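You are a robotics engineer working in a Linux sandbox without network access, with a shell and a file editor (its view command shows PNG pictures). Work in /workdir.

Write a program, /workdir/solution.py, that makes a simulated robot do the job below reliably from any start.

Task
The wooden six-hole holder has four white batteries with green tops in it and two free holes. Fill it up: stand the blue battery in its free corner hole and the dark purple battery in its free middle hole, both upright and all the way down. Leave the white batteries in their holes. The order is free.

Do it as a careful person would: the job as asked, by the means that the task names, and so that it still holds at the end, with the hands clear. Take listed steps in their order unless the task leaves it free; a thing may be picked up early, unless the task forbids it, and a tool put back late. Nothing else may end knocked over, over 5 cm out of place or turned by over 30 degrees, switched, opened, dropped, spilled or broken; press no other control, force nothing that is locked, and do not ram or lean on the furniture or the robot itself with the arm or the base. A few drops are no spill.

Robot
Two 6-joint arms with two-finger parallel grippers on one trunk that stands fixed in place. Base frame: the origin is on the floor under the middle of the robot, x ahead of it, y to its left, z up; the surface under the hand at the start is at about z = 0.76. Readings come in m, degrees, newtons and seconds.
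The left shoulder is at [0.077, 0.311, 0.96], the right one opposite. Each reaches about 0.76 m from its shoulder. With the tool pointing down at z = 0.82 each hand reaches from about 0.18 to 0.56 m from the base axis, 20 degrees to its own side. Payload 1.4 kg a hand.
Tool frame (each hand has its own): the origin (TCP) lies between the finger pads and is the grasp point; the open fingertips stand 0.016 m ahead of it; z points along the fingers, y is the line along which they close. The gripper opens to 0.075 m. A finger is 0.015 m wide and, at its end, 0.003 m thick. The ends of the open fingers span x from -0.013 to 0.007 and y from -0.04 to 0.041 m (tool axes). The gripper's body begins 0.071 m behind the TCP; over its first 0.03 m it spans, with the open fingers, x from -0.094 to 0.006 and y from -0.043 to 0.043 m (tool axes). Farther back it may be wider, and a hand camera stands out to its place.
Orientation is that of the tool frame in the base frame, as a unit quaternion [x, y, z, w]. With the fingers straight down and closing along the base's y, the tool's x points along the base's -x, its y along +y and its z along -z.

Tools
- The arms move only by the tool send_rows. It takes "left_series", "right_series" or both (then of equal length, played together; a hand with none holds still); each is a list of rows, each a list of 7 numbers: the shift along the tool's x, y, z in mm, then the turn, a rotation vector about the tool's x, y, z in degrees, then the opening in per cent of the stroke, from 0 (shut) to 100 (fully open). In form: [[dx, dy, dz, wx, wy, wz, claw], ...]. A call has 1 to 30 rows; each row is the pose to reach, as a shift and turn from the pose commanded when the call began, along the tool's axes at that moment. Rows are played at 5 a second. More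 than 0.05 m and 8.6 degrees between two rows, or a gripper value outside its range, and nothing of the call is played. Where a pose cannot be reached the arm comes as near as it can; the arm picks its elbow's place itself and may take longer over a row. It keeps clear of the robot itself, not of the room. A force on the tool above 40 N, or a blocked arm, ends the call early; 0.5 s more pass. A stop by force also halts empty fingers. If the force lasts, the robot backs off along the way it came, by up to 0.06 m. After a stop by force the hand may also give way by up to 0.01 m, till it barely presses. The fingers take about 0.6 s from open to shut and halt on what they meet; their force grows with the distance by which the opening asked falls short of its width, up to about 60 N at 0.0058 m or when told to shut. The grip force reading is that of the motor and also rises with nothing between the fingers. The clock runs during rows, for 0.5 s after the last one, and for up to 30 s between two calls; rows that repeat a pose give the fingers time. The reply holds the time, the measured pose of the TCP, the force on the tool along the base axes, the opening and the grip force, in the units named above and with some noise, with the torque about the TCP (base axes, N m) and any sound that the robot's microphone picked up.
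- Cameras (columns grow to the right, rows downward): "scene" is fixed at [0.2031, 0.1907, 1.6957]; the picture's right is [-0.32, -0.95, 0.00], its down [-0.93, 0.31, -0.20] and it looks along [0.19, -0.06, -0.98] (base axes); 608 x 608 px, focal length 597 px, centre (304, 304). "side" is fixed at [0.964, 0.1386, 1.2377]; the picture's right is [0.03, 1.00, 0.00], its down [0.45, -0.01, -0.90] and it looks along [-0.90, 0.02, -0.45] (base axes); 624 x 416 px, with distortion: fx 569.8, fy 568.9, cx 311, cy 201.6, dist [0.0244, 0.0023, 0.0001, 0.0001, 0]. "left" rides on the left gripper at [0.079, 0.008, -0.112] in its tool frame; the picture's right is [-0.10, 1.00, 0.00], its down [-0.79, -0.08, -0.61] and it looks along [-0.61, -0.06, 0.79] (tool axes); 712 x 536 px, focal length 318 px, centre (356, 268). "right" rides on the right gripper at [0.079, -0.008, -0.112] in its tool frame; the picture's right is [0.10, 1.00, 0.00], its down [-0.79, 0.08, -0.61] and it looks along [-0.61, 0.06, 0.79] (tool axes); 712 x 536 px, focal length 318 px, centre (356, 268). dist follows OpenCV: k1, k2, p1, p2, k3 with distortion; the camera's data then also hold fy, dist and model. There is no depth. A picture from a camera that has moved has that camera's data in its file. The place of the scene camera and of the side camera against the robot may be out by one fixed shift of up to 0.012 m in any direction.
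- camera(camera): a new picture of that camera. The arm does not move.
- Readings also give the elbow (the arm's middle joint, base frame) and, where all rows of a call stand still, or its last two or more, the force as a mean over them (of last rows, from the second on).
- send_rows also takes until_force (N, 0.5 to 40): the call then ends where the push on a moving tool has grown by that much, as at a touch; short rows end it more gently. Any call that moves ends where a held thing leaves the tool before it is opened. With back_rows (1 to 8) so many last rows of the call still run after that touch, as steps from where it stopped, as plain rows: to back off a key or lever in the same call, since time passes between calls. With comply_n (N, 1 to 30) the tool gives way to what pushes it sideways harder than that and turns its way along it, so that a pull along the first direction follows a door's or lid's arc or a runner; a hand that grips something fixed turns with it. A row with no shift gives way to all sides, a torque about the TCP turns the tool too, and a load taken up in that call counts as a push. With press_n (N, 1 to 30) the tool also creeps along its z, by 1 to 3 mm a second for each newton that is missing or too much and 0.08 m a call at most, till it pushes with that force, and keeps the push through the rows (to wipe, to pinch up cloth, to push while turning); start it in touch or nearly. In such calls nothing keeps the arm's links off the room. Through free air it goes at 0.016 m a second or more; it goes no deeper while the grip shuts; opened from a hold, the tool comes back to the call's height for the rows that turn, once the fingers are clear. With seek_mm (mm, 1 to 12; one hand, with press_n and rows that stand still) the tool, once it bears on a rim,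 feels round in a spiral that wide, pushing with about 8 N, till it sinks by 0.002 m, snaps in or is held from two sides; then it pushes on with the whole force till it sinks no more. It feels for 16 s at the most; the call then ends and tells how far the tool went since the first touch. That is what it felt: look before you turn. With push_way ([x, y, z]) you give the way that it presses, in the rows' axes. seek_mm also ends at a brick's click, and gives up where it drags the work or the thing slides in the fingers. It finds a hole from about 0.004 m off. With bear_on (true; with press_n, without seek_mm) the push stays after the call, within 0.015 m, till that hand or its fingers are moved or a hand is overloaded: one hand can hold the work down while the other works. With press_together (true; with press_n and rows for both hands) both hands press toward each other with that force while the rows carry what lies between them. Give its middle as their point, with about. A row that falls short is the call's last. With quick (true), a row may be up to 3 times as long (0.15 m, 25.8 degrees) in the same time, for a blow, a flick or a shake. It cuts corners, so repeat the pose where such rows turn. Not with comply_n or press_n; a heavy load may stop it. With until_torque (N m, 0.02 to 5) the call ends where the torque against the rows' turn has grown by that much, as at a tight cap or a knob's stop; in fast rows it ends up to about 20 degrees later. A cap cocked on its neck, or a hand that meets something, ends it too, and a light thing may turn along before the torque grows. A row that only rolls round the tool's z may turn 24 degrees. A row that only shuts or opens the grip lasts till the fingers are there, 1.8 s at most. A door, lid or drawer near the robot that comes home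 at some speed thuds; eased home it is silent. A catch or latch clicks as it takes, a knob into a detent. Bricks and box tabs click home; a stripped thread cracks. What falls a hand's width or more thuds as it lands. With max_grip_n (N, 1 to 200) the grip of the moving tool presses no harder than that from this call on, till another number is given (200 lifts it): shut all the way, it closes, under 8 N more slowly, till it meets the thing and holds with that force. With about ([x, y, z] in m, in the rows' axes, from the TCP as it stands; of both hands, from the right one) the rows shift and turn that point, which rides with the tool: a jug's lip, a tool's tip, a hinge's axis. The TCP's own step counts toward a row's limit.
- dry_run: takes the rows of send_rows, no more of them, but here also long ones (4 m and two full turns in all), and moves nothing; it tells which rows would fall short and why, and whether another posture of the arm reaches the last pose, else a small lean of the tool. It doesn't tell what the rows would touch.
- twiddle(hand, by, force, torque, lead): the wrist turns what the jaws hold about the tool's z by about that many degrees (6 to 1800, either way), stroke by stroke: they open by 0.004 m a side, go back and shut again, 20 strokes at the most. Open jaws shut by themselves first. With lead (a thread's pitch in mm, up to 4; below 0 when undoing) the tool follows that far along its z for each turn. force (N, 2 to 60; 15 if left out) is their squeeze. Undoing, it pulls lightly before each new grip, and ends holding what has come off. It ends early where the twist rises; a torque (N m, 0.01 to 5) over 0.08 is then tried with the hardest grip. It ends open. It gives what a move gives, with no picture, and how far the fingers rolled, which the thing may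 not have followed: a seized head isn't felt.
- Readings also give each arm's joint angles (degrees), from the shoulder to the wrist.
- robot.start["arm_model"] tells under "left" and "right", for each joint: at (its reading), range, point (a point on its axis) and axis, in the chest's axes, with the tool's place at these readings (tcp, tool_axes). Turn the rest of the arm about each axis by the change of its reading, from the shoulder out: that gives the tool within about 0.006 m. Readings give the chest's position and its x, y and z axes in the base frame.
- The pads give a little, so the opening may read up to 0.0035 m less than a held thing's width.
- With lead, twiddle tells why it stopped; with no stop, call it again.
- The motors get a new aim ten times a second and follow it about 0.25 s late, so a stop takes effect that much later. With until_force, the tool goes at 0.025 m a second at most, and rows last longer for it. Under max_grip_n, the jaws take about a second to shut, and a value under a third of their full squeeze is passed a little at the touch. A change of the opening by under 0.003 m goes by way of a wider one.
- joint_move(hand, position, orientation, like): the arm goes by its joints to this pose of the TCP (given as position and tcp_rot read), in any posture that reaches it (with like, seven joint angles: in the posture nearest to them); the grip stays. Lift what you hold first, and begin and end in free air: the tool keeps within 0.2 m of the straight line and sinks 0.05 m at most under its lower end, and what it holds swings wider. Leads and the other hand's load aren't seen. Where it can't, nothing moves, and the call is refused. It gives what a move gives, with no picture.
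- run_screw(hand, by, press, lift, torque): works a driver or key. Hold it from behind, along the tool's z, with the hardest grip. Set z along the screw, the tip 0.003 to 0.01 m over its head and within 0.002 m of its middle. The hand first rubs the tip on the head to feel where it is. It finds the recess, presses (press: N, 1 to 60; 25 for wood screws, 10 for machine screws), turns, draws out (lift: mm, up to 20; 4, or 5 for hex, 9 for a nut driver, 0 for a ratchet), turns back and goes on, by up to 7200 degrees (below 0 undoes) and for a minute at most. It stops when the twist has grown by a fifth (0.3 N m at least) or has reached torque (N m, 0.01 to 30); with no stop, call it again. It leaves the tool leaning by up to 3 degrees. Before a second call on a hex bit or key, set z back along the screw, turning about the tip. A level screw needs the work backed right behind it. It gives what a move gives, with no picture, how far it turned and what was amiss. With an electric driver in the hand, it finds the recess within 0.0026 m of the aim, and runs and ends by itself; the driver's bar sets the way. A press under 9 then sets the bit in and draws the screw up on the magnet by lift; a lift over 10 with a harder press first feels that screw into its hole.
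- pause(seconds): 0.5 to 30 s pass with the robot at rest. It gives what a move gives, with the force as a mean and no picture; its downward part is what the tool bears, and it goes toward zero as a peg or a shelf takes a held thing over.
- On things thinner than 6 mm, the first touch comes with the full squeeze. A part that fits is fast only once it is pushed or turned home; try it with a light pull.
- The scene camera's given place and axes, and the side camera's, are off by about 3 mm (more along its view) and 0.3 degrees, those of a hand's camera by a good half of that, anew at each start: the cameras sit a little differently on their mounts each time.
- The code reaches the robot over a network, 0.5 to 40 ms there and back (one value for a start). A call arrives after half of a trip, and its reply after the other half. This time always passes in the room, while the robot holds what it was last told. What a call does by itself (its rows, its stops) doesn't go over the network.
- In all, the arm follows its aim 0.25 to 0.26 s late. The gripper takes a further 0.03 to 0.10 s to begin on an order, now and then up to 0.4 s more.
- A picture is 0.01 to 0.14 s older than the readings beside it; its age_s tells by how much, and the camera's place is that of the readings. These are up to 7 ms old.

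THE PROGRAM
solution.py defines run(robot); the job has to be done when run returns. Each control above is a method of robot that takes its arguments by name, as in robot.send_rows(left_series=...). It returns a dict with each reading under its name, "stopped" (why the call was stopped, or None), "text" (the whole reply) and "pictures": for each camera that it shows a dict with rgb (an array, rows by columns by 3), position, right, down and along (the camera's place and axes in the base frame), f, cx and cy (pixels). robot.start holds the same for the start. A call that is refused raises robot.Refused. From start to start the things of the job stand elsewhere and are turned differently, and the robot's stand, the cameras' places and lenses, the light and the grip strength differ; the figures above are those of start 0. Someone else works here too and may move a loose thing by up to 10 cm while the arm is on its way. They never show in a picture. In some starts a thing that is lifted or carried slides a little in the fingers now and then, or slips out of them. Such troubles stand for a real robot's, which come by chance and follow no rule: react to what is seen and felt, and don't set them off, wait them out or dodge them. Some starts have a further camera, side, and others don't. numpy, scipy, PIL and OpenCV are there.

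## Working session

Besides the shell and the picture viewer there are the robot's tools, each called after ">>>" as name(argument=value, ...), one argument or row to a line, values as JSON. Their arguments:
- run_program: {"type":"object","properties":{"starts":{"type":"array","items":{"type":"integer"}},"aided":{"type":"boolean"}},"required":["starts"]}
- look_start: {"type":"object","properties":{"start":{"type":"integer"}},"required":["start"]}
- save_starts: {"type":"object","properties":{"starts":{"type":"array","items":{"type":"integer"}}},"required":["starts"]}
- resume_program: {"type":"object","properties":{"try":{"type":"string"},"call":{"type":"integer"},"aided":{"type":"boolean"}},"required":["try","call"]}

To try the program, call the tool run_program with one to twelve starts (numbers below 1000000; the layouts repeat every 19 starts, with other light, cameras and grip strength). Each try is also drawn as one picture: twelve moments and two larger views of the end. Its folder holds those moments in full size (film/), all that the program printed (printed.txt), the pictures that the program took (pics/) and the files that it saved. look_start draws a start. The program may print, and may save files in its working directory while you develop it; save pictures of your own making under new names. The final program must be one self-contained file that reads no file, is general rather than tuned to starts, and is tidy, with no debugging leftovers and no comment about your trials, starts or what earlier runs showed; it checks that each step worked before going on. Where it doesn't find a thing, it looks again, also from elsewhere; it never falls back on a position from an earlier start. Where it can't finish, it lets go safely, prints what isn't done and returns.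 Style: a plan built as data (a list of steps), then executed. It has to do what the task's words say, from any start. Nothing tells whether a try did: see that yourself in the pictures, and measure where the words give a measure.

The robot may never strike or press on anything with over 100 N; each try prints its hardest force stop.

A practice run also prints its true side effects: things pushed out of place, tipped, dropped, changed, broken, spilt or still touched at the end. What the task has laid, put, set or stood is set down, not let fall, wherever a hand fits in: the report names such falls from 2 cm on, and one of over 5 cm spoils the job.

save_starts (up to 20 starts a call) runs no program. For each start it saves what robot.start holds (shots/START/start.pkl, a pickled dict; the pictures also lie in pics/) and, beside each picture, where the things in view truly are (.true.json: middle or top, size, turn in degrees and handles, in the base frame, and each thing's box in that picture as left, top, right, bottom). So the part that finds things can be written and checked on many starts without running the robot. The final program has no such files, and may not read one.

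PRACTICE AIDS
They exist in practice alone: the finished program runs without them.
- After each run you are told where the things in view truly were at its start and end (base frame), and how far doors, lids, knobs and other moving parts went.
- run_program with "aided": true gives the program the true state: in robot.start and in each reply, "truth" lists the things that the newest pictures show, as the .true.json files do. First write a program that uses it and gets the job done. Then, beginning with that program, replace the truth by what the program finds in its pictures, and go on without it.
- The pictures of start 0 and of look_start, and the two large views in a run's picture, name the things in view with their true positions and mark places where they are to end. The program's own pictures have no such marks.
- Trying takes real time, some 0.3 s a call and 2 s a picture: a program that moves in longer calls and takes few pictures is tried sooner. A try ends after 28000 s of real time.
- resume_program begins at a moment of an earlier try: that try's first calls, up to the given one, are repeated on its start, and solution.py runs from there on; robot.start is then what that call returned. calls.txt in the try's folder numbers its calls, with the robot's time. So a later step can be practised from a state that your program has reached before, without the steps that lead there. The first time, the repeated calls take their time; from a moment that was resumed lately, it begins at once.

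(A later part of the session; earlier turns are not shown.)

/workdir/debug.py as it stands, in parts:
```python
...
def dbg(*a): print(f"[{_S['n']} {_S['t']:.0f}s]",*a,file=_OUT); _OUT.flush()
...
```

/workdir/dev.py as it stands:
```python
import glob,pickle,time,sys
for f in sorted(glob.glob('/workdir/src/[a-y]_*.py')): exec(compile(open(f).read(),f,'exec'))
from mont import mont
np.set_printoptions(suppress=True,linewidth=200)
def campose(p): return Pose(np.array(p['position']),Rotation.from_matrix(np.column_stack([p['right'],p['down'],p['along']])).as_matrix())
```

```bash
cd /workdir; cut -c1-215 runs/017_start15/dbg.txt | sed -n '/^\[41 .*STEP/,/^\[92 /p' | sed 's/  */ /g'
```

```text
[41 62s] STEP pick_up blue
[41 62s] grip 1.5 left [403.7 95.8 777.3] yaw 266 lean 31 0.0405 cpu 0.5
[42 69s] mv r 19 [-32.9 36.5 88.6 21.1 9.6 65.5 100. ] {} -> [294. -81.1 911. ] F [-1.9 -2.5 -1.1] w 75.0 
[42 69s] watcher [288.4 -78.3 911.8] yaw 155 lean -14 cam-spot [-219. -130.9 231.2] goal [403.7 95.8 802.3] yaw 266 lean 31 cpu 0.6
[43 76s] mv l 30 [ -85.7 55.5 109.4 5. 25.7 -122.6 100. ] {} -> [398.2 104.7 909. ] F [-2.9 0.5 -1.2] w 75.0 
[44 78s] mv l 8 [-40.6 -1.1 74.4 -1.6 1.9 -12.9 100. ] {} -> [411.7 98.3 826.7] F [-0.3 -0.2 1.2] w 75.0 
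[45 78s] look l free jump [0. 0. 0.] [0. 0. 0.] err [-8.1 -1.2 -0.6] [ 1. -1.9 -0.5] 
[46 78s] look r LOCK jump [0.8 0.4 0.7] [ 0.2 0.1 -0.1] err [-4.7 3.2 1.5] [ 1.8 -0.1 -0.6] 
[46 78s] sight blue foot [404. 54.8 767.2] axis [-1.1 57.3 0.1] ERR [ -0.8 -53.4 0.3] truetilt 90 
[47 80s] mv l 7 [-27.4 1.9 -26. 2.1 0.7 0.6 54. ] {} -> [409.9 136.6 827.6] F [ 4.2 0. -1.4] w 41.1 
[48 83s] mv l 6 [-16.8 2.9 29.2 -1. -0.4 -0.6 54. ] {'until_force': 16} -> [408.5 135.6 801.9] F [-1.5 0.8 3.2] w 41.1 
[49 83s] look l free jump [0. 0. 0.] [0. 0. 0.] err [ -6.8 -38.9 -0.2] [ 1.3 -0.9 -1.4] 
[50 83s] look r LOCK jump [0.1 0.2 0.2] [ 0. 0. -0.] err [-4.6 3.4 1.7] [ 1.8 -0.1 -0.6] 
[50 83s] sight blue foot [404. 54.8 767.2] axis [-1.1 57.3 0.1] ERR [ -0.8 -53.4 0.3] truetilt 90 
[51 84s] mv l 4 [-10. -1.1 -7.8 1.3 1.1 0.5 54. ] {} -> [410.1 147.8 800.6] F [ 0.2 -0.9 1.2] w 41.1 
[52 86s] mv l 5 [-9.2 -1.7 18.8 -0.4 0. -0. 54. ] {'until_force': 16} -> [409.1 146.3 779.5] F [-2.1 0.6 2.6] w 41.1 
[53 86s] look l free jump [0. 0. 0.] [0. 0. 0.] err [ -6.7 -50.2 0.8] [ 2.1 -0.7 -1.8] 
[54 86s] look r LOCK jump [0. 0.1 0.1] [ 0. -0. 0.] err [-4.6 3.5 1.8] [ 1.8 -0.1 -0.6] 
[54 86s] sight blue foot [404. 54.8 767.2] axis [-1.1 57.3 0.1] ERR [ -0.8 -53.4 0.3] truetilt 90 
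[55 87s] mv l 3 [-0.3 -2.3 -0.2 0.8 -0.1 0.2 54. ] {} -> [410.4 146.1 779.4] F [-1.4 0.7 0.7] w 41.1 
[56 89s] mv l 3 [-2.2 0.8 3.1 -0.9 0. -0.4 54. ] {'until_force': 16} -> [410.3 146.2 778.2] F [-4.1 0. 3.2] w 41.1 
[57 90s] mv l 3 [-0.8 1.8 1.5 0.6 -0.1 0.2 54. ] {} -> [410.2 145.9 778.2] F [1.4 2.1 3.3] w 41.1 
[58 91s] mv l 3 [-0.6 -2.3 0.8 0.9 -0.2 0.6 54. ] {} -> [410.2 146. 778.3] F [1.9 2. 4.6] w 41.1 
[59 92s] mv l 2 [0. 0. 0. 0. 0. 0. 0.] {} -> [415.2 144.7 778. ] F [1. 2.1 3.2] w 12.9 
[59 92s] STEP set_on_table blue
[60 100s] mv r 30 [ -1.8 -29.8 -13.1 -22.1 5.2 -112.1 100. ] {} -> [ 284. -107.5 921. ] F [3.7 4.5 1.8] w 75.0 
[61 102s] mv r 11 [ 7.4 4. -3.2 -2.9 -4.9 -33.5 100. ] {} -> [ 279.7 -114.1 922.9] F [0.6 2.4 0.6] w 75.0 
[61 102s] watcher [ 273.8 -111.5 924. ] yaw 305 lean -15 cam-spot [ -75.3 -218.9 227.4] goal [410.8 29.2 801. ] yaw 69 lean -58 cpu 0.8
[62 109s] mv l 30 [ 73.2 -14.8 7.2 12.5 16.8 117. 0. ] {} -> [422.7 81.5 800.3] F [ 7.3 0.1 -2.8] w 12.9 
[63 114s] mv l 21 [-14.8 -24.5 10.5 11.6 -5.6 73.7 0. ] {} -> [423.9 55.3 814.4] F [ 1.9 0.3 -2.1] w 12.9 
[64 114s] look l free jump [0. 0. 0.] [0. 0. 0.] err [-10.9 -25.2 6.5] [ 2.2 -0.9 -2. ] foot-mouth [ 75.1 102.6 -10.4]
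[65 114s] look r LOCK jump [-0.8 -1.7 -0.6] [-0.2 -0.1 -0.1] err [-6.7 0.8 0.5] [ 1.3 -0.1 -0.6] 
[65 114s] sight blue foot [416.1 41.6 781.5] axis [-12.2 -27.8 48.6] ERR [ -6. -17.9 4.8] truetilt 4 held [39.1 0.3 12.5] [-57.3 -0.2 -1.4]
[66 116s] mv l 9 [ 12.3 -2.8 9.6 0.7 -31.8 -3.1 0. ] {'until_force': 16} -> [421.2 58. 823. ] F [1.4 0.9 0.5] w 12.9 stopped in row 5 (left hand): the force on the tool changed by as much as was asked; 
[66 116s] NOTE ["stopped in row 5 (left hand): the force on the tool changed by as much as was asked; the commanded pose now lies on the row's line, as far along as the tool got"]
[66 116s] SETBACK the left arm has stopped (stopped in row 5 (left hand): the force on the tool changed by as much as was asked; the commanded pose now lies on the row's line, as far along as the tool got)
[67 117s] mv l 3 [ 0.1 0. 0.1 0. -0. -0. 0. ] {} -> [421.2 58. 823. ] F [1.8 2.4 0.6] w 12.9 
[68 122s] mv r 23 [ 16.2 22.6 -58.9 24.9 -7. 75.7 100. ] {} -> [ 272.3 -152.7 973.9] F [0.9 1.2 0.9] w 75.0 
[69 122s] look l free jump [0. 0. 0.] [0. 0. 0.] err [-12.8 -27. 6.1] [ 2.3 -0.6 -3.1] foot-mouth [ 72.7 115. -2. ]
[70 122s] look r LOCK jump [-0.1 0.6 -0. ] [0.1 0. 0.2] err [-6.5 2.3 1.7] [ 1.9 -0.1 0.2] 
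[70 122s] SURVEY (array([319.4, -53.2, 790. ]), np.float64(0.9), {1: 'purple'}) []
[70 122s] SETBACK there is no way to go on with the blue battery
[71 125s] mv l 3 [ 0.1 0. 0.1 0. -0. -0. 0. ] {} -> [421.4 57.6 822.8] F [-3.8 0.9 1.7] w 12.9 
[72 126s] mv r 3 [ 1.8 -1. -0.1 -0.1 0.1 -0. 100. ] {} -> [ 272.7 -153.9 973.5] F [0.6 2.1 1.6] w 75.0 
[73 126s] look l free jump [0. 0. 0.] [0. 0. 0.] err [-12.8 -27. 6.1] [ 2.4 -0.6 -3. ] foot-mouth [ 73. 114.5 -2.2]
[74 126s] look r LOCK jump [-0. -0.2 -0.1] [0. 0. 0.] err [-6.5 2.1 1.6] [ 2. -0.1 0.2] 
[74 126s] SURVEY (array([319.4, -53.2, 790. ]), np.float64(0.9), {1: 'purple'}) []
[74 126s] SETBACK there is no way to go on with the blue battery
[75 130s] mv l 3 [ 0.2 0.3 0.1 -0. 0. 0. 0. ] {} -> [421.5 57.7 823. ] F [0.4 0. 1.3] w 12.9 
[76 131s] mv r 3 [ 0.8 0.1 -0.1 -0.1 0.1 0.1 100. ] {} -> [ 272.7 -154. 973.3] F [1.8 2.3 1.8] w 75.0 
[77 131s] look l free jump [0. 0. 0.] [0. 0. 0.] err [-12.8 -27. 6.1] [ 2.4 -0.6 -3. ] foot-mouth [ 73. 114.6 -2. ]
[78 131s] look r LOCK jump [ 0. -0.1 -0.1] [-0. 0. 0.] err [-6.5 2. 1.6] [ 2. -0.1 0.2] 
[78 131s] SURVEY (array([319.4, -53.2, 790. ]), np.float64(0.9), {1: 'purple'}) []
[78 131s] SETBACK there is no way to go on with the blue battery
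[79 134s] mv l 3 [ 0.1 0. 0. 0. -0. -0. 0. ] {} -> [421.5 57.7 823. ] F [1.5 0.4 1.2] w 12.9 
[79 134s] STEP put_aside
[80 138s] mv l 13 [35.1 -2.9 10.6 0.2 -0.1 -0.7 0. ] {'until_force': 16} -> [422.2 58.5 822.8] F [1.4 0.5 0.6] w 12.9 stopped in row 11 (left hand): the force on the tool changed by as much as was asked; the c
[80 138s] NOTE ["stopped in row 11 (left hand): the force on the tool changed by as much as was asked; the commanded pose now lies on the row's line, as far along as the tool got"]
[80 138s] SETBACK the left arm has stopped (stopped in row 11 (left hand): the force on the tool changed by as much as was asked; the commanded pose now lies on the row's line, as far along as the tool got)
[81 139s] mv l 1 [0. 0. 0. 0. 0. 0. 0.] {} -> [422.7 58.4 822.7] F [1. 0.6 1.1] w 12.9 
[82 140s] mv l 2 [ 0. 0. 0. 0. 0. 0. 30.5] {} -> [423.5 58. 822.2] F [2.4 0.8 0.7] w 22.8 
[83 143s] mv l 11 [-54.4 0.9 -16.7 -0.3 -0.1 0.5 30.5] {} -> [423.6 58.7 870.3] F [-1.2 0.4 -1.2] w 22.8 
[84 149s] mv l 29 [ -73.3 -178.5 -71.9 -49.5 38.9 -40.9 30.5] {} -> [273.3 155.6 973.3] F [ 2.3 -0.8 1.7] w 22.8 
[85 151s] mv l 2 [ 0. 0. 0. 0. 0. 0. 100.] {} -> [272.8 156.2 973. ] F [ 1.9 -1.3 1.2] w 75.0 
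[86 152s] mv r 3 [ 0.8 0.2 -0.3 -0.1 0.1 0.1 100. ] {} -> [ 272.4 -154.1 973.1] F [0.5 0.2 1.1] w 75.0 
[87 152s] look l LOCK jump [0.2 1. 0.4] [-0. -0.1 0.1] err [-7.8 -1.5 2.5] [ 0.5 -2.3 0.1] 
[88 152s] look r LOCK jump [ 0.4 -0.4 0. ] [-0.1 -0.1 -0.1] err [-6.1 1.6 1.6] [ 1.9 -0.1 0.2] 
[89 157s] mv r 14 [-83.2 -35.6 59.9 7.5 20.5 23.5 100. ] {} -> [ 366.8 -108.1 960.2] F [-4.6 -1.5 -0.6] w 75.0 
[90 161s] mv l 14 [-70.9 48.7 62.3 -8. 20.8 -25.3 100. ] {} -> [369.6 125.2 949.9] F [-3.9 1.3 -1.4] w 75.0 
[91 161s] look l LOCK jump [ 0.5 18.2 -5.3] [-1. 0.4 0.8] err [-8. -0.7 1.9] [ 0.4 -1.9 -0.3] 
[92 161s] look r LOCK jump [-0.6 1.9 0.7] [ 0.2 -0.1 0.3] err [-5.4 5.6 0.8] [ 1.5 -0.5 -0.5] 
```

```bash
cd /workdir; cat ov.py; cat rb.py
```

```text
"""overlay: python ov.py run n1 n2 ..."""
from dev import *
def load(run):
    L=pickle.load(open(f'runs/{run}/log.pkl','rb'))
    F=[f for f in sorted(glob.glob(f'runs/{run}/pics/*t.png'),key=lambda f:int(f.split('/')[-1].split('_')[0])) if '/000_' not in f]
    for l in L: l['file']=F[l['k']] if 'k' in l else F[[m['n'] for m in L].index(l['n'])]
    return {l['n']:l for l in L}
def mkview(run,l):
    pic=dict(l['pic'],rgb=cv2.imread(l['file'])[...,::-1].copy())
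    v=View(pic,Pose(*l['pose'])); v.locked=l['locked']; v.free=np.unpackbits(l['free'])[:v.free.size].reshape(v.free.shape); v.rgb=pic['rgb']
    S=None
    if l['holder']: S=Scenery(Pose(*l['holder']),[k for k,c in l['filled'].items() if c=='white']); S.filled=dict(l['filled'])
    return v,S
def crop(v,S,b,half=70,size=480,marks=True,img=None):
    c=v.project(middle(b)); half=int(half*.5e-3/v.pixel_size(middle(b))); z=size/(2*half)
    M=np.array([[z,0,size/2-z*c[0]],[0,z,size/2-z*c[1]]])
    im=cv2.warpAffine((255*(v.rgb/255.)**.7).astype(np.uint8) if img is None else img,M,(size,size),flags=cv2.INTER_CUBIC)
    T=lambda p:tuple(np.rint(M@np.r_[p,1]).astype(int))
    if marks:
        fr=cv2.warpAffine(v.free,M,(size,size)); im[cv2.morphologyEx(fr,cv2.MORPH_GRADIENT,np.ones((2,2)))>0]=(255,255,0)
        P,uv,n,parts=seen_outline(v,b,S)
        if len(P):
            off,ok=edge_offsets(v,b.colour,uv,n,parts,2.5)
            for p,o,k,nn in zip(uv,off,ok,n):
                cv2.circle(im,T(p),1,(0,255,0) if k else (255,0,0),-1)
        for p in seen_edges(v,v.pose,S.holder,S.batteries()+[b])[1]: cv2.circle(im,T(p),1,(0,200,255),-1)
    return im
if __name__=='__main__':
    run=sys.argv[1]; L=load(run); ims=[]
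    full='full' in sys.argv
    for n in [a for a in sys.argv[2:] if a.isdigit()]:
        l=L[int(n)]; v,S=mkview(run,l)
        if full: im=v.rgb.copy(); im[cv2.morphologyEx(v.free,cv2.MORPH_GRADIENT,np.ones((2,2)))>0]=(255,255,0)
        else: im=crop(v,S,Battery(*(l['fit'] or l['guess'][-1])))
        cv2.putText(im,n+l['hand'][0],(5,20),0,.7,(255,255,255),2); ims.append(im)
    mont(ims,2 if full else 3,'v/m.png')
"""rebuild a Cell from a log"""
from ov import *
import dev
class Rb: pass
def ori(p): return 'None' if p is None else f"{(p.p/MM).round()} yaw {bearing(p.R[:,0])/DEG%360:.0f} lean {np.arcsin(p.R[2,0])/DEG:.0f}"
def rebuild(run,ns):
    L=load(run); r=Rb()
    try: r.start=pickle.load(open(f'runs/{run}/start.pkl','rb'))
    except FileNotFoundError: r.start=pickle.load(open(f'shots/{int(run.split("start")[1])}/start.pkl','rb'))
    c=Cell(r)
    for n,l in L.items():
        if n>ns[-1]: break
        a=c.arms[l['hand']=='right']; a.angles=l['q']; a.read=Pose(*l['read'])
        if l['locked']: a.learn(Pose(*l['pose']),np.diag(np.repeat([.5*MM,.1*DEG],3)**2))
    for n in ns:
        v,c.scenery=mkview(run,L[n]); c.overviews.append(v)
    return c,L
```

```bash
cd /workdir; cut -c1-215 runs/017_start15/dbg.txt | sed -n '/^\[92 .*SURVEY/,/^\[151 /p' | sed 's/  */ /g' | grep -v "look r"; python ov.py 017_start15 45 46 64 65 full
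```

```text
[92 161s] SURVEY (array([319.4, -53.2, 790. ]), np.float64(0.9), {1: 'purple'}) ['blue foot [408.1 42. 767.3] axis [27.5 50.2 -0.3] ERR [-0.4 0.5 0.2] truetilt 90']
[92 161s] grip 4.1 left [427.3 78.2 777.1] yaw 246 lean 31 0.024999999999999998 cpu 1.0
[92 161s] STEP pick_up blue
[92 161s] grip 4.3 left [428.7 77.4 777.1] yaw 231 lean 31 0.0435 cpu 1.1
[93 172s] mv r 18 [ 59.9 -64.8 -42.4 -23.4 -26.5 -55.9 100. ] {} -> [ 332.4 -191.1 994.7] F [2.2 1. 1.8] w 75.0 
[93 172s] watcher [ 327.8 -189.9 996.6] yaw 260 lean -36 cam-spot [-107.4 -383.6 271.3] goal [428.7 77.4 802.1] yaw 231 lean 31 cpu 0.8
[94 178s] mv l 26 [-53.5 -0.4 138.7 15. 33.6 -71.2 100. ] {} -> [436. 98.5 823.8] F [-0.6 0.3 1.7] w 75.0 
[95 178s] look l free jump [0. 0. 0.] [0. 0. 0.] err [ -7.1 -21.6 5.7] [ 1.6 -1.3 -1.6] 
[96 178s] sight blue foot [407.7 42.2 767.2] axis [26.7 50.7 -0.3] ERR [-1.1 0.9 0.1] truetilt 90 
[97 180s] mv l 5 [ 18.3 -16.2 7.7 1.1 0.3 -0.2 58. ] {} -> [436.1 77.8 824.6] F [-4. 0.5 0. ] w 43.8 
[98 182s] mv l 6 [-16.2 3.6 25.5 -0.8 0. -0. 58. ] {'until_force': 16} -> [435.6 77.9 796.9] F [-1.8 -0.1 1.2] w 43.8 
[99 182s] look l free jump [0. 0. 0.] [0. 0. 0.] err [-7. 0. 5.9] [ 1.8 -1.5 -1.3] 
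[100 182s] sight blue foot [407.7 42.6 767.1] axis [26.8 50.6 -0.3] ERR [-1.1 1.2 0. ] truetilt 90 
[101 184s] mv l 3 [ 4. -4.2 -0.7 0.1 -0.7 0.1 58. ] {} -> [434.1 73.2 796.7] F [-4.4 1.4 1.6] w 43.8 
[102 186s] mv l 5 [-13.2 -0.2 18. -0.3 -0.3 0.2 58. ] {'until_force': 16} -> [436.3 72.7 781.1] F [-4.4 1.3 2.9] w 43.8 
[103 186s] look l free jump [0. 0. 0.] [0. 0. 0.] err [-6.5 4.4 5.8] [ 1.3 -1.5 -1.3] 
[104 186s] sight blue foot [407.9 43.5 767. ] axis [28. 50. -0.] ERR [-0.3 1.8 -0. ] truetilt 90 
[105 187s] mv l 4 [-3. 1.1 6.3 -1.6 -0.3 0.8 58. ] {'until_force': 16} -> [436.7 71.9 780.5] F [-0.1 1.1 5.8] w 43.8 
[106 189s] mv l 4 [-4.1 0.2 4.6 0.5 -1.1 0.9 58. ] {} -> [437. 71.9 780. ] F [5.7 0.4 6.7] w 43.8 
[107 190s] mv l 4 [-4.2 0.9 5.3 0.3 -1. 0.8 58. ] {} -> [436.6 72.4 779.6] F [2.6 1.7 8.3] w 43.8 
[108 191s] mv l 2 [0. 0. 0. 0. 0. 0. 0.] {} -> [428.8 78.3 779.1] F [-3.4 5.3 8.2] w 12.9 
[108 191s] STEP set_on_table blue
[109 198s] mv r 26 [-29.3 82.1 62.5 41.4 10.1 94.6 100. ] {} -> [ 261.5 -117.4 962. ] F [2.4 0.4 0.6] w 75.0 
[109 198s] watcher [ 256.9 -114.6 963.3] yaw 155 lean -14 cam-spot [-243.4 -114.9 265.2] goal [393.6 44.1 801.5] yaw 97 lean -59 cpu 0.8
[110 205s] mv l 30 [ 40.7 13.6 -28.9 26. -18.2 94. 0. ] {} -> [409.2 68.9 803.4] F [4.4 0.8 2.3] w 12.9 
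[111 209s] mv l 15 [ -1.1 -18.6 3.2 2.2 -13.4 49.5 0. ] {} -> [400. 55.3 804.4] F [ 3.8 -1. -0.2] w 12.9 
[112 209s] look l free jump [0. 0. 0.] [0. 0. 0.] err [ -7. -10.4 4.8] [ 0.7 -1.8 0.2] foot-mouth [ 61.7 110.6 -22.6]
[113 209s] sight blue foot [394. 45.5 766.8] axis [-4.2 -1.3 57.1] ERR [-5.6 -3.2 5.8] truetilt 4 held [31.3 -0. 37.3] [-48.7 -0.4 -30.2]
[114 211s] mv l 7 [-4.9 -3.4 18.5 3.4 0.1 -4.8 0. ] {'until_force': 16} -> [400.5 36.2 804. ] F [-2.8 1.3 3.2] w 12.9 
[115 211s] look l free jump [0. 0. 0.] [0. 0. 0.] err [ -6.8 -10.5 5. ] [ 0.7 -1.9 0.2] foot-mouth [ 58.8 93.8 -27.4]
[116 211s] sight blue foot [391.4 26. 766.3] axis [ 0.9 -0. 57.3] ERR [-6.3 -2.1 6.3] truetilt 0 held [31. -0. 36.9] [-47.1 -0.4 -32.6]
[117 213s] mv l 3 [ 6.1 3.9 3.1 -0.5 0.4 1. 0. ] {'until_force': 16} -> [403.5 34.4 803.8] F [-3.2 2.8 3.9] w 12.9 
[118 213s] look l free jump [0. 0. 0.] [0. 0. 0.] err [ -6.8 -10.6 5.1] [ 0.7 -1.9 0.2] foot-mouth [ 62.5 91.7 -26.9]
[119 213s] sight blue foot [395. 23.9 765.6] axis [-0.3 0.5 57.3] ERR [-5.2 -2. 5.6] truetilt 1 held [31.9 0. 35.4] [-48. -0.4 -31.3]
[120 215s] mv l 7 [ 6.1 -1.4 7.4 0.4 0.3 0.2 0. ] {'until_force': 16} -> [406.7 27.6 803.1] F [-3. 2.6 6.8] w 12.9 
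[121 215s] look l free jump [0. 0. 0.] [0. 0. 0.] err [ -6.7 -10.8 5.3] [ 0.6 -1.9 0.3] foot-mouth [ 66.6 85.4 -27. ]
[122 215s] sight blue foot [399.8 16.9 766.1] axis [-1.5 0.7 57.3] ERR [-5.1 -2.1 6.1] truetilt 3 held [32.7 0.1 33.9] [-48.8 -0.5 -30.1]
[123 218s] mv l 8 [-1.4 3.1 5.4 0.9 -1.1 0.2 0. ] {'until_force': 16} -> [409.4 23.8 802.8] F [-4.7 3.7 8.2] w 12.9 
[124 218s] look l free jump [0. 0. 0.] [0. 0. 0.] err [ -6.7 -11. 5.4] [ 0.6 -1.9 0.3] foot-mouth [ 68.8 82.3 -27. ]
[125 218s] sight blue foot [402.5 12.6 765.5] axis [-1.9 1.8 57.2] ERR [-5.6 -1.9 4.5] truetilt 3 held [33.4 0.2 32.8] [-49.5 -0.5 -28.9]
[126 220s] mv l 7 [-3.2 1.5 4.7 1.1 0.1 -0.2 0. ] {'until_force': 16} -> [413.8 17.9 803.2] F [-2.9 2.5 7.1] w 12.9 
[127 220s] look l free jump [0. 0. 0.] [0. 0. 0.] err [ -6.6 -11. 5.5] [ 0.6 -1.9 0.3] foot-mouth [ 72.5 77.5 -26.5]
[128 220s] sight blue foot [406.2 6.5 765.8] axis [-1.1 1.9 57.3] ERR [-5.6 -2. 4.8] truetilt 3 held [33.5 0.2 32.3] [-49.2 -0.7 -29.3]
[128 220s] SETBACK the blue battery has not come to rest on the table
[129 222s] mv l 6 [-35.9 4.8 -13.3 -0.2 -2.6 2.5 0. ] {} -> [409.3 18.7 812.3] F [ 0.5 -0.4 -2.1] w 12.9 
[130 226s] mv r 18 [-28.3 -27.8 -7.4 -20.2 -9.2 -65.2 100. ] {} -> [ 271.3 -153.8 973.6] F [0.3 1.8 1.2] w 75.0 
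[131 226s] look l free jump [0. 0. 0.] [0. 0. 0.] err [ -6.8 -10.8 5.2] [ 0.6 -1.9 0.2] foot-mouth [ 67.2 79.4 -17.7]
[132 226s] SURVEY (array([319.4, -53.2, 790. ]), np.float64(0.9), {1: 'purple'}) []
[132 226s] STEP set_on_table blue
[133 231s] mv r 12 [ 15.1 91.5 -62.5 -9.1 11.9 -38.8 100. ] {} -> [ 174.8 -120.1 1017.6] F [ 0.2 -2.6 -2.2] w 75.0 
[133 231s] watcher [ 166.4 -118.8 1017.6] yaw 265 lean -14 cam-spot [-247.6 -175.6 321.8] goal [399.6 -37.8 805.3] yaw 108 lean -59 cpu 0.7
[134 234s] mv l 13 [-16.1 -11.3 39.5 -12.1 2.3 -8.3 0. ] {} -> [401. -27.6 818.8] F [ 1.2 -0.7 2. ] w 12.9 
[135 234s] look l free jump [0. 0. 0.] [0. 0. 0.] err [ -6.7 -10.2 6.6] [ 0.3 -1.8 0.5] foot-mouth [ 61.7 35.6 -10.1]
[136 234s] sight blue foot [394.5 -39.2 782.9] axis [ 0.5 -0.4 57.3] ERR [-5.4 -4.5 7.9] truetilt 0 held [33.2 0.1 32.6] [-48.7 -0.1 -30.2]
[137 236s] mv l 5 [ 1.3 3.8 15.4 -0.2 -0.3 0.7 0. ] {'until_force': 16} -> [405.6 -35.2 805.2] F [-1.9 2.9 2.3] w 12.9 
[138 236s] look l free jump [0. 0. 0.] [0. 0. 0.] err [ -6.4 -10.5 7.1] [ 0.3 -1.8 0.5] foot-mouth [ 66.5 27.3 -23.1]
[139 236s] sight blue foot [399.5 -46.2 769.5] axis [-0.1 0.1 57.3] ERR [-5.8 -3.4 7.5] truetilt 0 held [33.5 0.1 32.1] [-48.8 -0.2 -30. ]
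[140 238s] mv l 4 [ 6.1 1.5 5.4 0.1 0.5 -0.1 0. ] {'until_force': 16} -> [410.4 -38.2 803.6] F [-2.1 2.1 3.4] w 12.9 
[141 238s] look l free jump [0. 0. 0.] [0. 0. 0.] err [ -6.4 -10.6 7.3] [ 0.3 -1.8 0.5] foot-mouth [ 71.8 24.6 -24.5]
[142 238s] sight blue foot [404.7 -49.7 768.1] axis [-0.8 0.4 57.3] ERR [-5.9 -3.8 8.1] truetilt 1 held [33.6 0.2 31.8] [-48.7 -0.3 -30.2]
[143 240s] mv l 9 [ 8.1 1.7 6.2 0.2 0.2 -0.4 0. ] {'until_force': 16} -> [417.5 -44.2 803. ] F [-3.2 1.5 4.8] w 12.9 
[144 240s] look l free jump [0. 0. 0.] [0. 0. 0.] err [ -6.3 -10.8 7.6] [ 0.3 -1.8 0.5] foot-mouth [ 79.9 17.7 -24.4]
[145 240s] sight blue foot [412.6 -56.2 767.9] axis [-1.7 1.2 57.3] ERR [-5.5 -3.1 7.9] truetilt 3 held [33.8 0.2 31.5] [-48.8 -0.2 -30.1]
[146 243s] mv l 8 [-2.7 5.4 6.6 0.1 -0.2 0.2 0. ] {'until_force': 16} -> [424.4 -50.1 802.8] F [-4.5 2.6 5.9] w 12.9 
[147 243s] look l free jump [0. 0. 0.] [0. 0. 0.] err [ -6.2 -10.9 7.8] [ 0.2 -1.8 0.5] foot-mouth [ 87. 11.7 -24.3]
[148 243s] sight blue foot [419.8 -62.6 767.4] axis [-1.9 1.8 57.2] ERR [-5.5 -3.4 6.3] truetilt 3 held [33.7 0.2 31.6] [-48.5 -0.3 -30.5]
[149 246s] mv l 8 [-5. 4.1 7. 0.2 0.2 0.8 0. ] {'until_force': 16} -> [429.9 -56.5 803.1] F [-3.6 4.1 5. ] w 12.9 
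[150 246s] look l free jump [0. 0. 0.] [0. 0. 0.] err [ -6.2 -11. 7.9] [ 0.2 -1.8 0.5] foot-mouth [ 92.4 5.4 -23.9]
```

View /workdir/v/m.png

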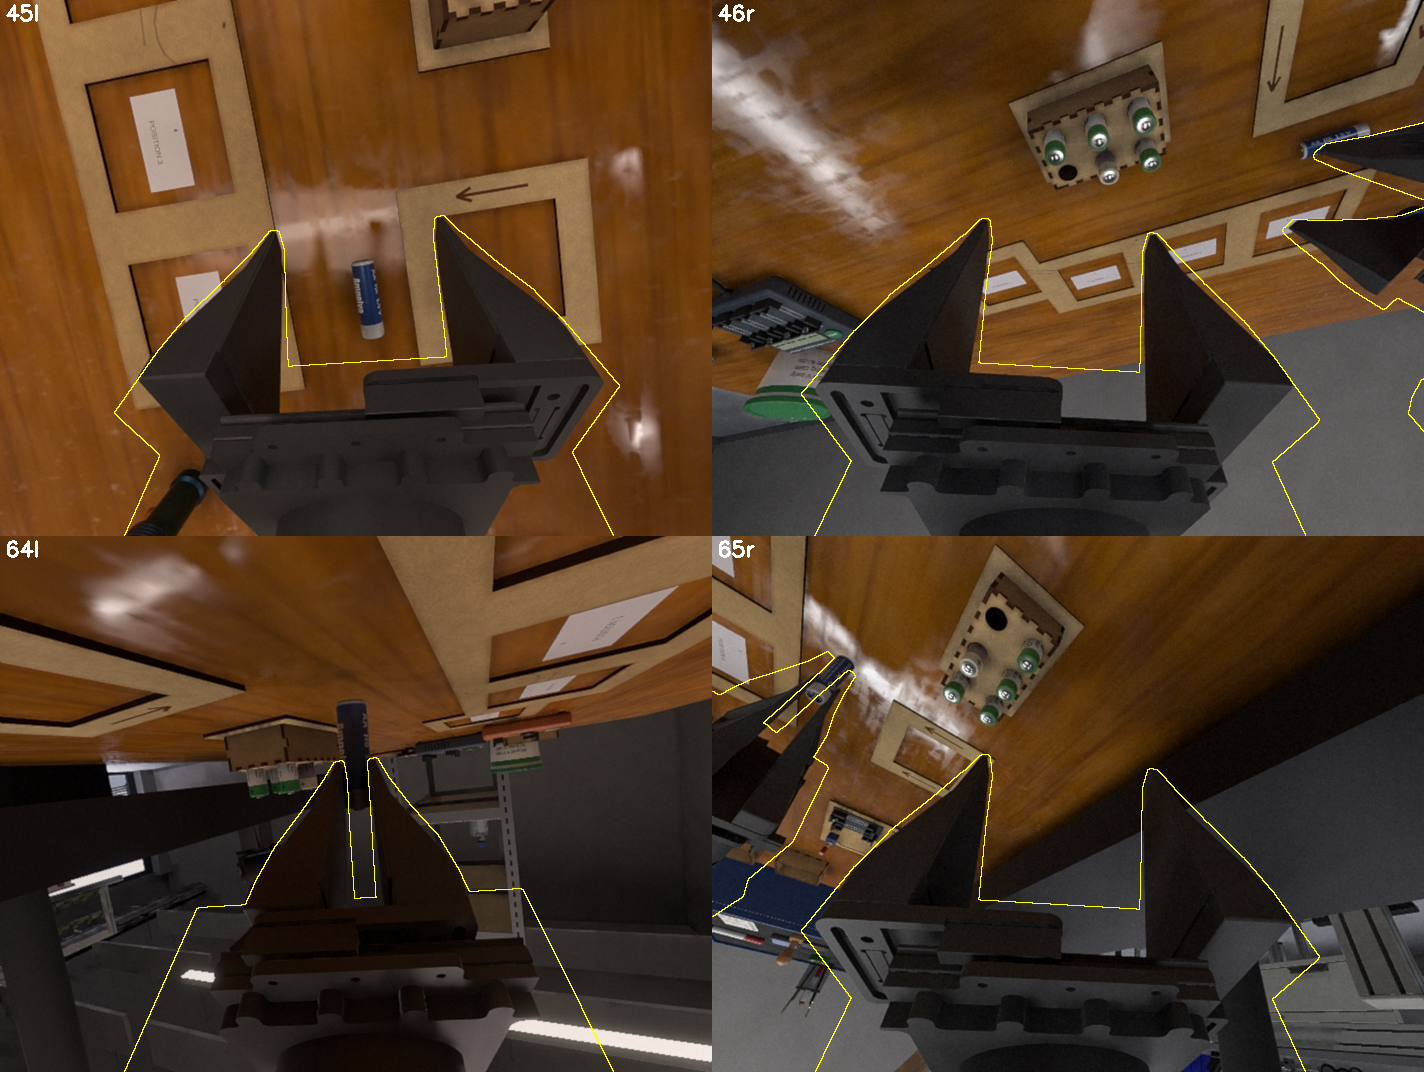

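```bash
cd /workdir; cat > t28.py <<'E'
import glob,re,numpy as np,sys
for f in sorted(sum([glob.glob(f'runs/{p}*/dbg.txt') for p in sys.argv[1:]],[])):
    step=None; errs=[]; out=[]
    for l in open(f):
        if 'STEP' in l or 'SETBACK' in l:
            if step and 'pick_up' in step and len(errs)>1: out.append(step[8]+str(np.round(np.diff(errs,axis=0)).astype(int).tolist()).replace(' ',''))
            step=l.split('STEP ')[-1]; errs=[]
        m=re.search(r'look \w free.*err \[([^\]]*)\]',l)
        if m: errs.append([float(x) for x in m.group(1).split()])
        m=re.search(r'sight.*ERR (\[[^\]]*\]).*held',l)
        if m and step and 'set_on' in step: last=m.group(1)
        if 'STEP pick_up' in l and 'last' in dir() and last: out.append('set'+re.sub(' +',' ',last)); last=None
    print(f.split('/')[1],*out)
E
python t28.py 012 013 016 017
```

```text
012_start1 b[[1,0,1]]
012_start2
012_start3 b[[1,2,1]]
012_start6 b[[2,2,1]]
013_start0 p[[1,-1,1]] b[[1,2,1]]
013_start10 b[[0,0,0]]
013_start11 b[[1,0,1]]
013_start12
013_start5 b[[4,-4,1],[0,1,1]]
013_start7
013_start8
013_start9 b[[1,1,0]]
016_start12 b[[0,0,0]] set[-0.6 0.1 0.8]
016_start13 b[[-1,3,0],[1,2,0]] set[-1. 0.9 1.1] b[[-1,-1,0],[0,0,0]]
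016_start14 set[ 0.4 2.6 -2. ]
016_start7 b[[1,1,0]] set[ 0.9 0.6 -1.2]
017_start11 b[[1,-3,0],[1,2,0]] set[ 0.9 0.6 -0.3]
017_start15 b[[1,-38,0],[0,-11,1]] set[ -6. -17.9 4.8] b[[0,22,0],[0,4,0]] set[ -2.9 -11.5 10. ]
017_start16 b[[0,1,0]] set[ 0.7 2.1 -1.3]
017_start17 b[[1,1,0]] set[ 0.6 1.4 -0.9]
017_start18 set[ 0.3 -0.4 -0.1]
017_start19 b[[0,2,0],[0,1,0]] set[ 0.1 -2. 1.3]
017_start4 b[[-1,-1,0]] set[ 0.5 0.4 -0.7]
```

```bash
cd /workdir; for r in 016_start7 016_start13 017_start11 017_start4 017_start19; do echo $r; sed -n '/STEP set_on/,/STEP pick/p' runs/$r/dbg.txt | grep "until_force\|sight" | sed 's/  */ /g; s/.*-> /   /; s/.*sight blue//; s/held.*//' ; done
```

```text
016_start7
 foot [450. 6.3 777.7] axis [ 1.3 -1.5 57.3] ERR [ 0.3 -1.6 0.7] truetilt 2 
   [458.6 28.9 815.3] F [-2.3 0.1 1.4] w 12.9 
 foot [450.1 4.6 769.3] axis [ 0.7 -0.3 57.3] ERR [ 0.1 0.2 -0.7] truetilt 1 
   [461.2 28.3 807.2] F [ 0.8 -1.2 0. ] w 12.9 
 foot [454.1 4.4 760.8] axis [-0.3 -0.4 57.3] ERR [ 0.7 0.9 -1.2] truetilt 1 
   [463.6 27. 805.4] F [-0.4 0.4 2.9] w 12.9 
 foot [456.4 2.5 758.9] axis [-0.3 0.9 57.3] ERR [ 0.9 0.6 -1.2] truetilt 1 
016_start13
 foot [451.1 -14.8 779. ] axis [ 0.8 -1. 57.3] ERR [-2.1 -1. 2. ] truetilt 1 
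   [460.8 -22.4 802.1] F [-0.9 1.5 1.2] w 12.9 
 foot [452.3 -16.2 771.1] axis [ 0.2 -0.8 57.3] ERR [-1.2 -1.3 2.1] truetilt 0 
   [463.1 -24.1 795.3] F [-1.4 1.3 1.1] w 12.9 
 foot [455. -17.7 764.6] axis [-0.2 -0.8 57.3] ERR [-1.7 -0.8 1.6] truetilt 0 
   [464.9 -26.7 792.2] F [-0.1 0. 2.8] w 12.9 
 foot [455.9 -21.9 761.1] axis [-0.5 1.2 57.3] ERR [-1. 0.9 1.1] truetilt 2 
017_start11
 foot [419.1 14.9 781.1] axis [ 0. -1.7 57.3] ERR [ 0.4 -0.6 0.1] truetilt 1 
   [407.7 21.9 810.7] F [ 0.1 -0.3 1.4] w 13.0 
 foot [415.8 14.4 771.7] axis [-0.3 -0.6 57.3] ERR [ 1. 0.3 -0.4] truetilt 0 
   [408.1 21.5 803.7] F [-2.8 0.7 1.9] w 13.0 
 foot [416. 13.7 764.9] axis [ 0.1 -0.3 57.3] ERR [ 0.4 0.7 -1.1] truetilt 1 
   [408.2 20.3 798. ] F [-0.6 0.8 2.7] w 13.0 
 foot [416.5 11.7 759.7] axis [ 0.2 1.8 57.3] ERR [ 0.9 0.6 -0.3] truetilt 2 
017_start4
 foot [412.5 -15.1 783.7] axis [ 0.4 -0.2 57.3] ERR [-0. -0.3 -0.3] truetilt 0 
   [414.6 18.9 823.9] F [ 0.4 -0.7 0.7] w 12.9 
 foot [410.4 -12.9 774.4] axis [-0.3 -0.3 57.3] ERR [ 0.6 0.8 -0.6] truetilt 0 
   [416.2 18.8 813.9] F [-0.5 0.7 1.2] w 12.9 
 foot [412. -12.9 764.1] axis [-0. -0.7 57.3] ERR [ 0.3 1.6 -0.9] truetilt 0 
   [416.7 18.2 808.3] F [-1.2 -0.3 2.8] w 12.9 
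 foot [412.7 -14.4 758.1] axis [-0. 1.4 57.3] ERR [ 1.1 2.1 -1.9] truetilt 1 
   [415.8 15.8 808.6] F [-4. 1.2 2.3] w 12.9 
 foot [412.8 -15.9 759.3] axis [ 0.5 1. 57.3] ERR [ 0.5 0.4 -0.7] truetilt 1 
017_start19
 foot [410. 78.1 781.8] axis [ 0.5 -0.3 57.3] ERR [-0. -3.2 1.8] truetilt 1 
   [410.8 76.8 808. ] F [-0.8 1.8 1.7] w 12.9 
 foot [409.1 75.2 772.3] axis [-0.1 -1.4 57.3] ERR [-0.3 -2.6 2.3] truetilt 1 
   [412.3 76.7 799. ] F [-3.2 -1.5 1.2] w 12.9 
 foot [409.6 73.5 762.6] axis [-0.1 -0.1 57.3] ERR [ 0.1 -1.7 0.6] truetilt 1 
   [414.7 74.3 797.2] F [-2.3 0.1 2.2] w 12.9 
 foot [412.8 70.7 761.4] axis [-0.7 1.3 57.3] ERR [ 0.1 -2. 1.3] truetilt 2 
```

```bash
cd /workdir; diff -r src bak/src_015; grep -n "sightings\|\.learn(" src/*.py rb.py
```

```text
diff -r src/a_base.py bak/src_015/a_base.py
189,190c189,190
<     grid = uv.reshape(len(uv), -1, 2).astype(np.float32)
<     values = cv2.remap(image, grid, None, cv2.INTER_LINEAR, borderMode=cv2.BORDER_REPLICATE)
---
>     flat = uv.reshape(-1, 1, 2).astype(np.float32)
>     values = cv2.remap(image, flat, None, cv2.INTER_LINEAR, borderMode=cv2.BORDER_REPLICATE)
src/d_arm.py:123:    """One arm. Its poses are true ones: the readings, corrected by its sightings of the holder."""
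src/d_arm.py:135:        self.sightings, self.gains = [], None
src/d_arm.py:168:        apart = norm(np.array([s.angles for s in self.sightings]) - angles)[:, None, None] / 0.35
src/d_arm.py:169:        age = abs(np.arange(len(self.sightings)) - moment)[:, None, None]
src/d_arm.py:170:        return np.hstack(basis @ np.array([s.basis.T for s in self.sightings])
src/d_arm.py:176:        self.sightings.append(Sighting(self.angles, self.read, self.error_basis(self.angles), camera, covariance))
src/d_arm.py:177:        del self.sightings[:-80]
src/d_arm.py:178:        matrix = np.vstack([self.covariance_with(s.angles, s.basis, k) for k, s in enumerate(self.sightings)])
src/d_arm.py:180:        for k, sighting in enumerate(self.sightings):
src/d_arm.py:188:        if not self.sightings:
src/d_arm.py:190:        return self.covariance_with(angles, self.error_basis(angles), len(self.sightings) - 1) @ self.gains
src/d_arm.py:194:        apart = min((norm(s.angles - self.angles) for s in self.sightings), default=None)
src/e_cell.py:75:            arm.learn(view.pose, covariance)
src/e_cell.py:78:                arm.sightings.clear()  # they are from before the holder was nudged
src/e_cell.py:79:                arm.learn(view.pose, covariance)
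src/e_cell.py:103:                each.sightings.clear()
src/e_cell.py:201:                arm.learn(Pose(own.pose.p + middle(known) - middle(seen), own.pose.R), carry @ carry.T)
rb.py:14:        if l['locked']: a.learn(Pose(*l['pose']),np.diag(np.repeat([.5*MM,.1*DEG],3)**2))
```

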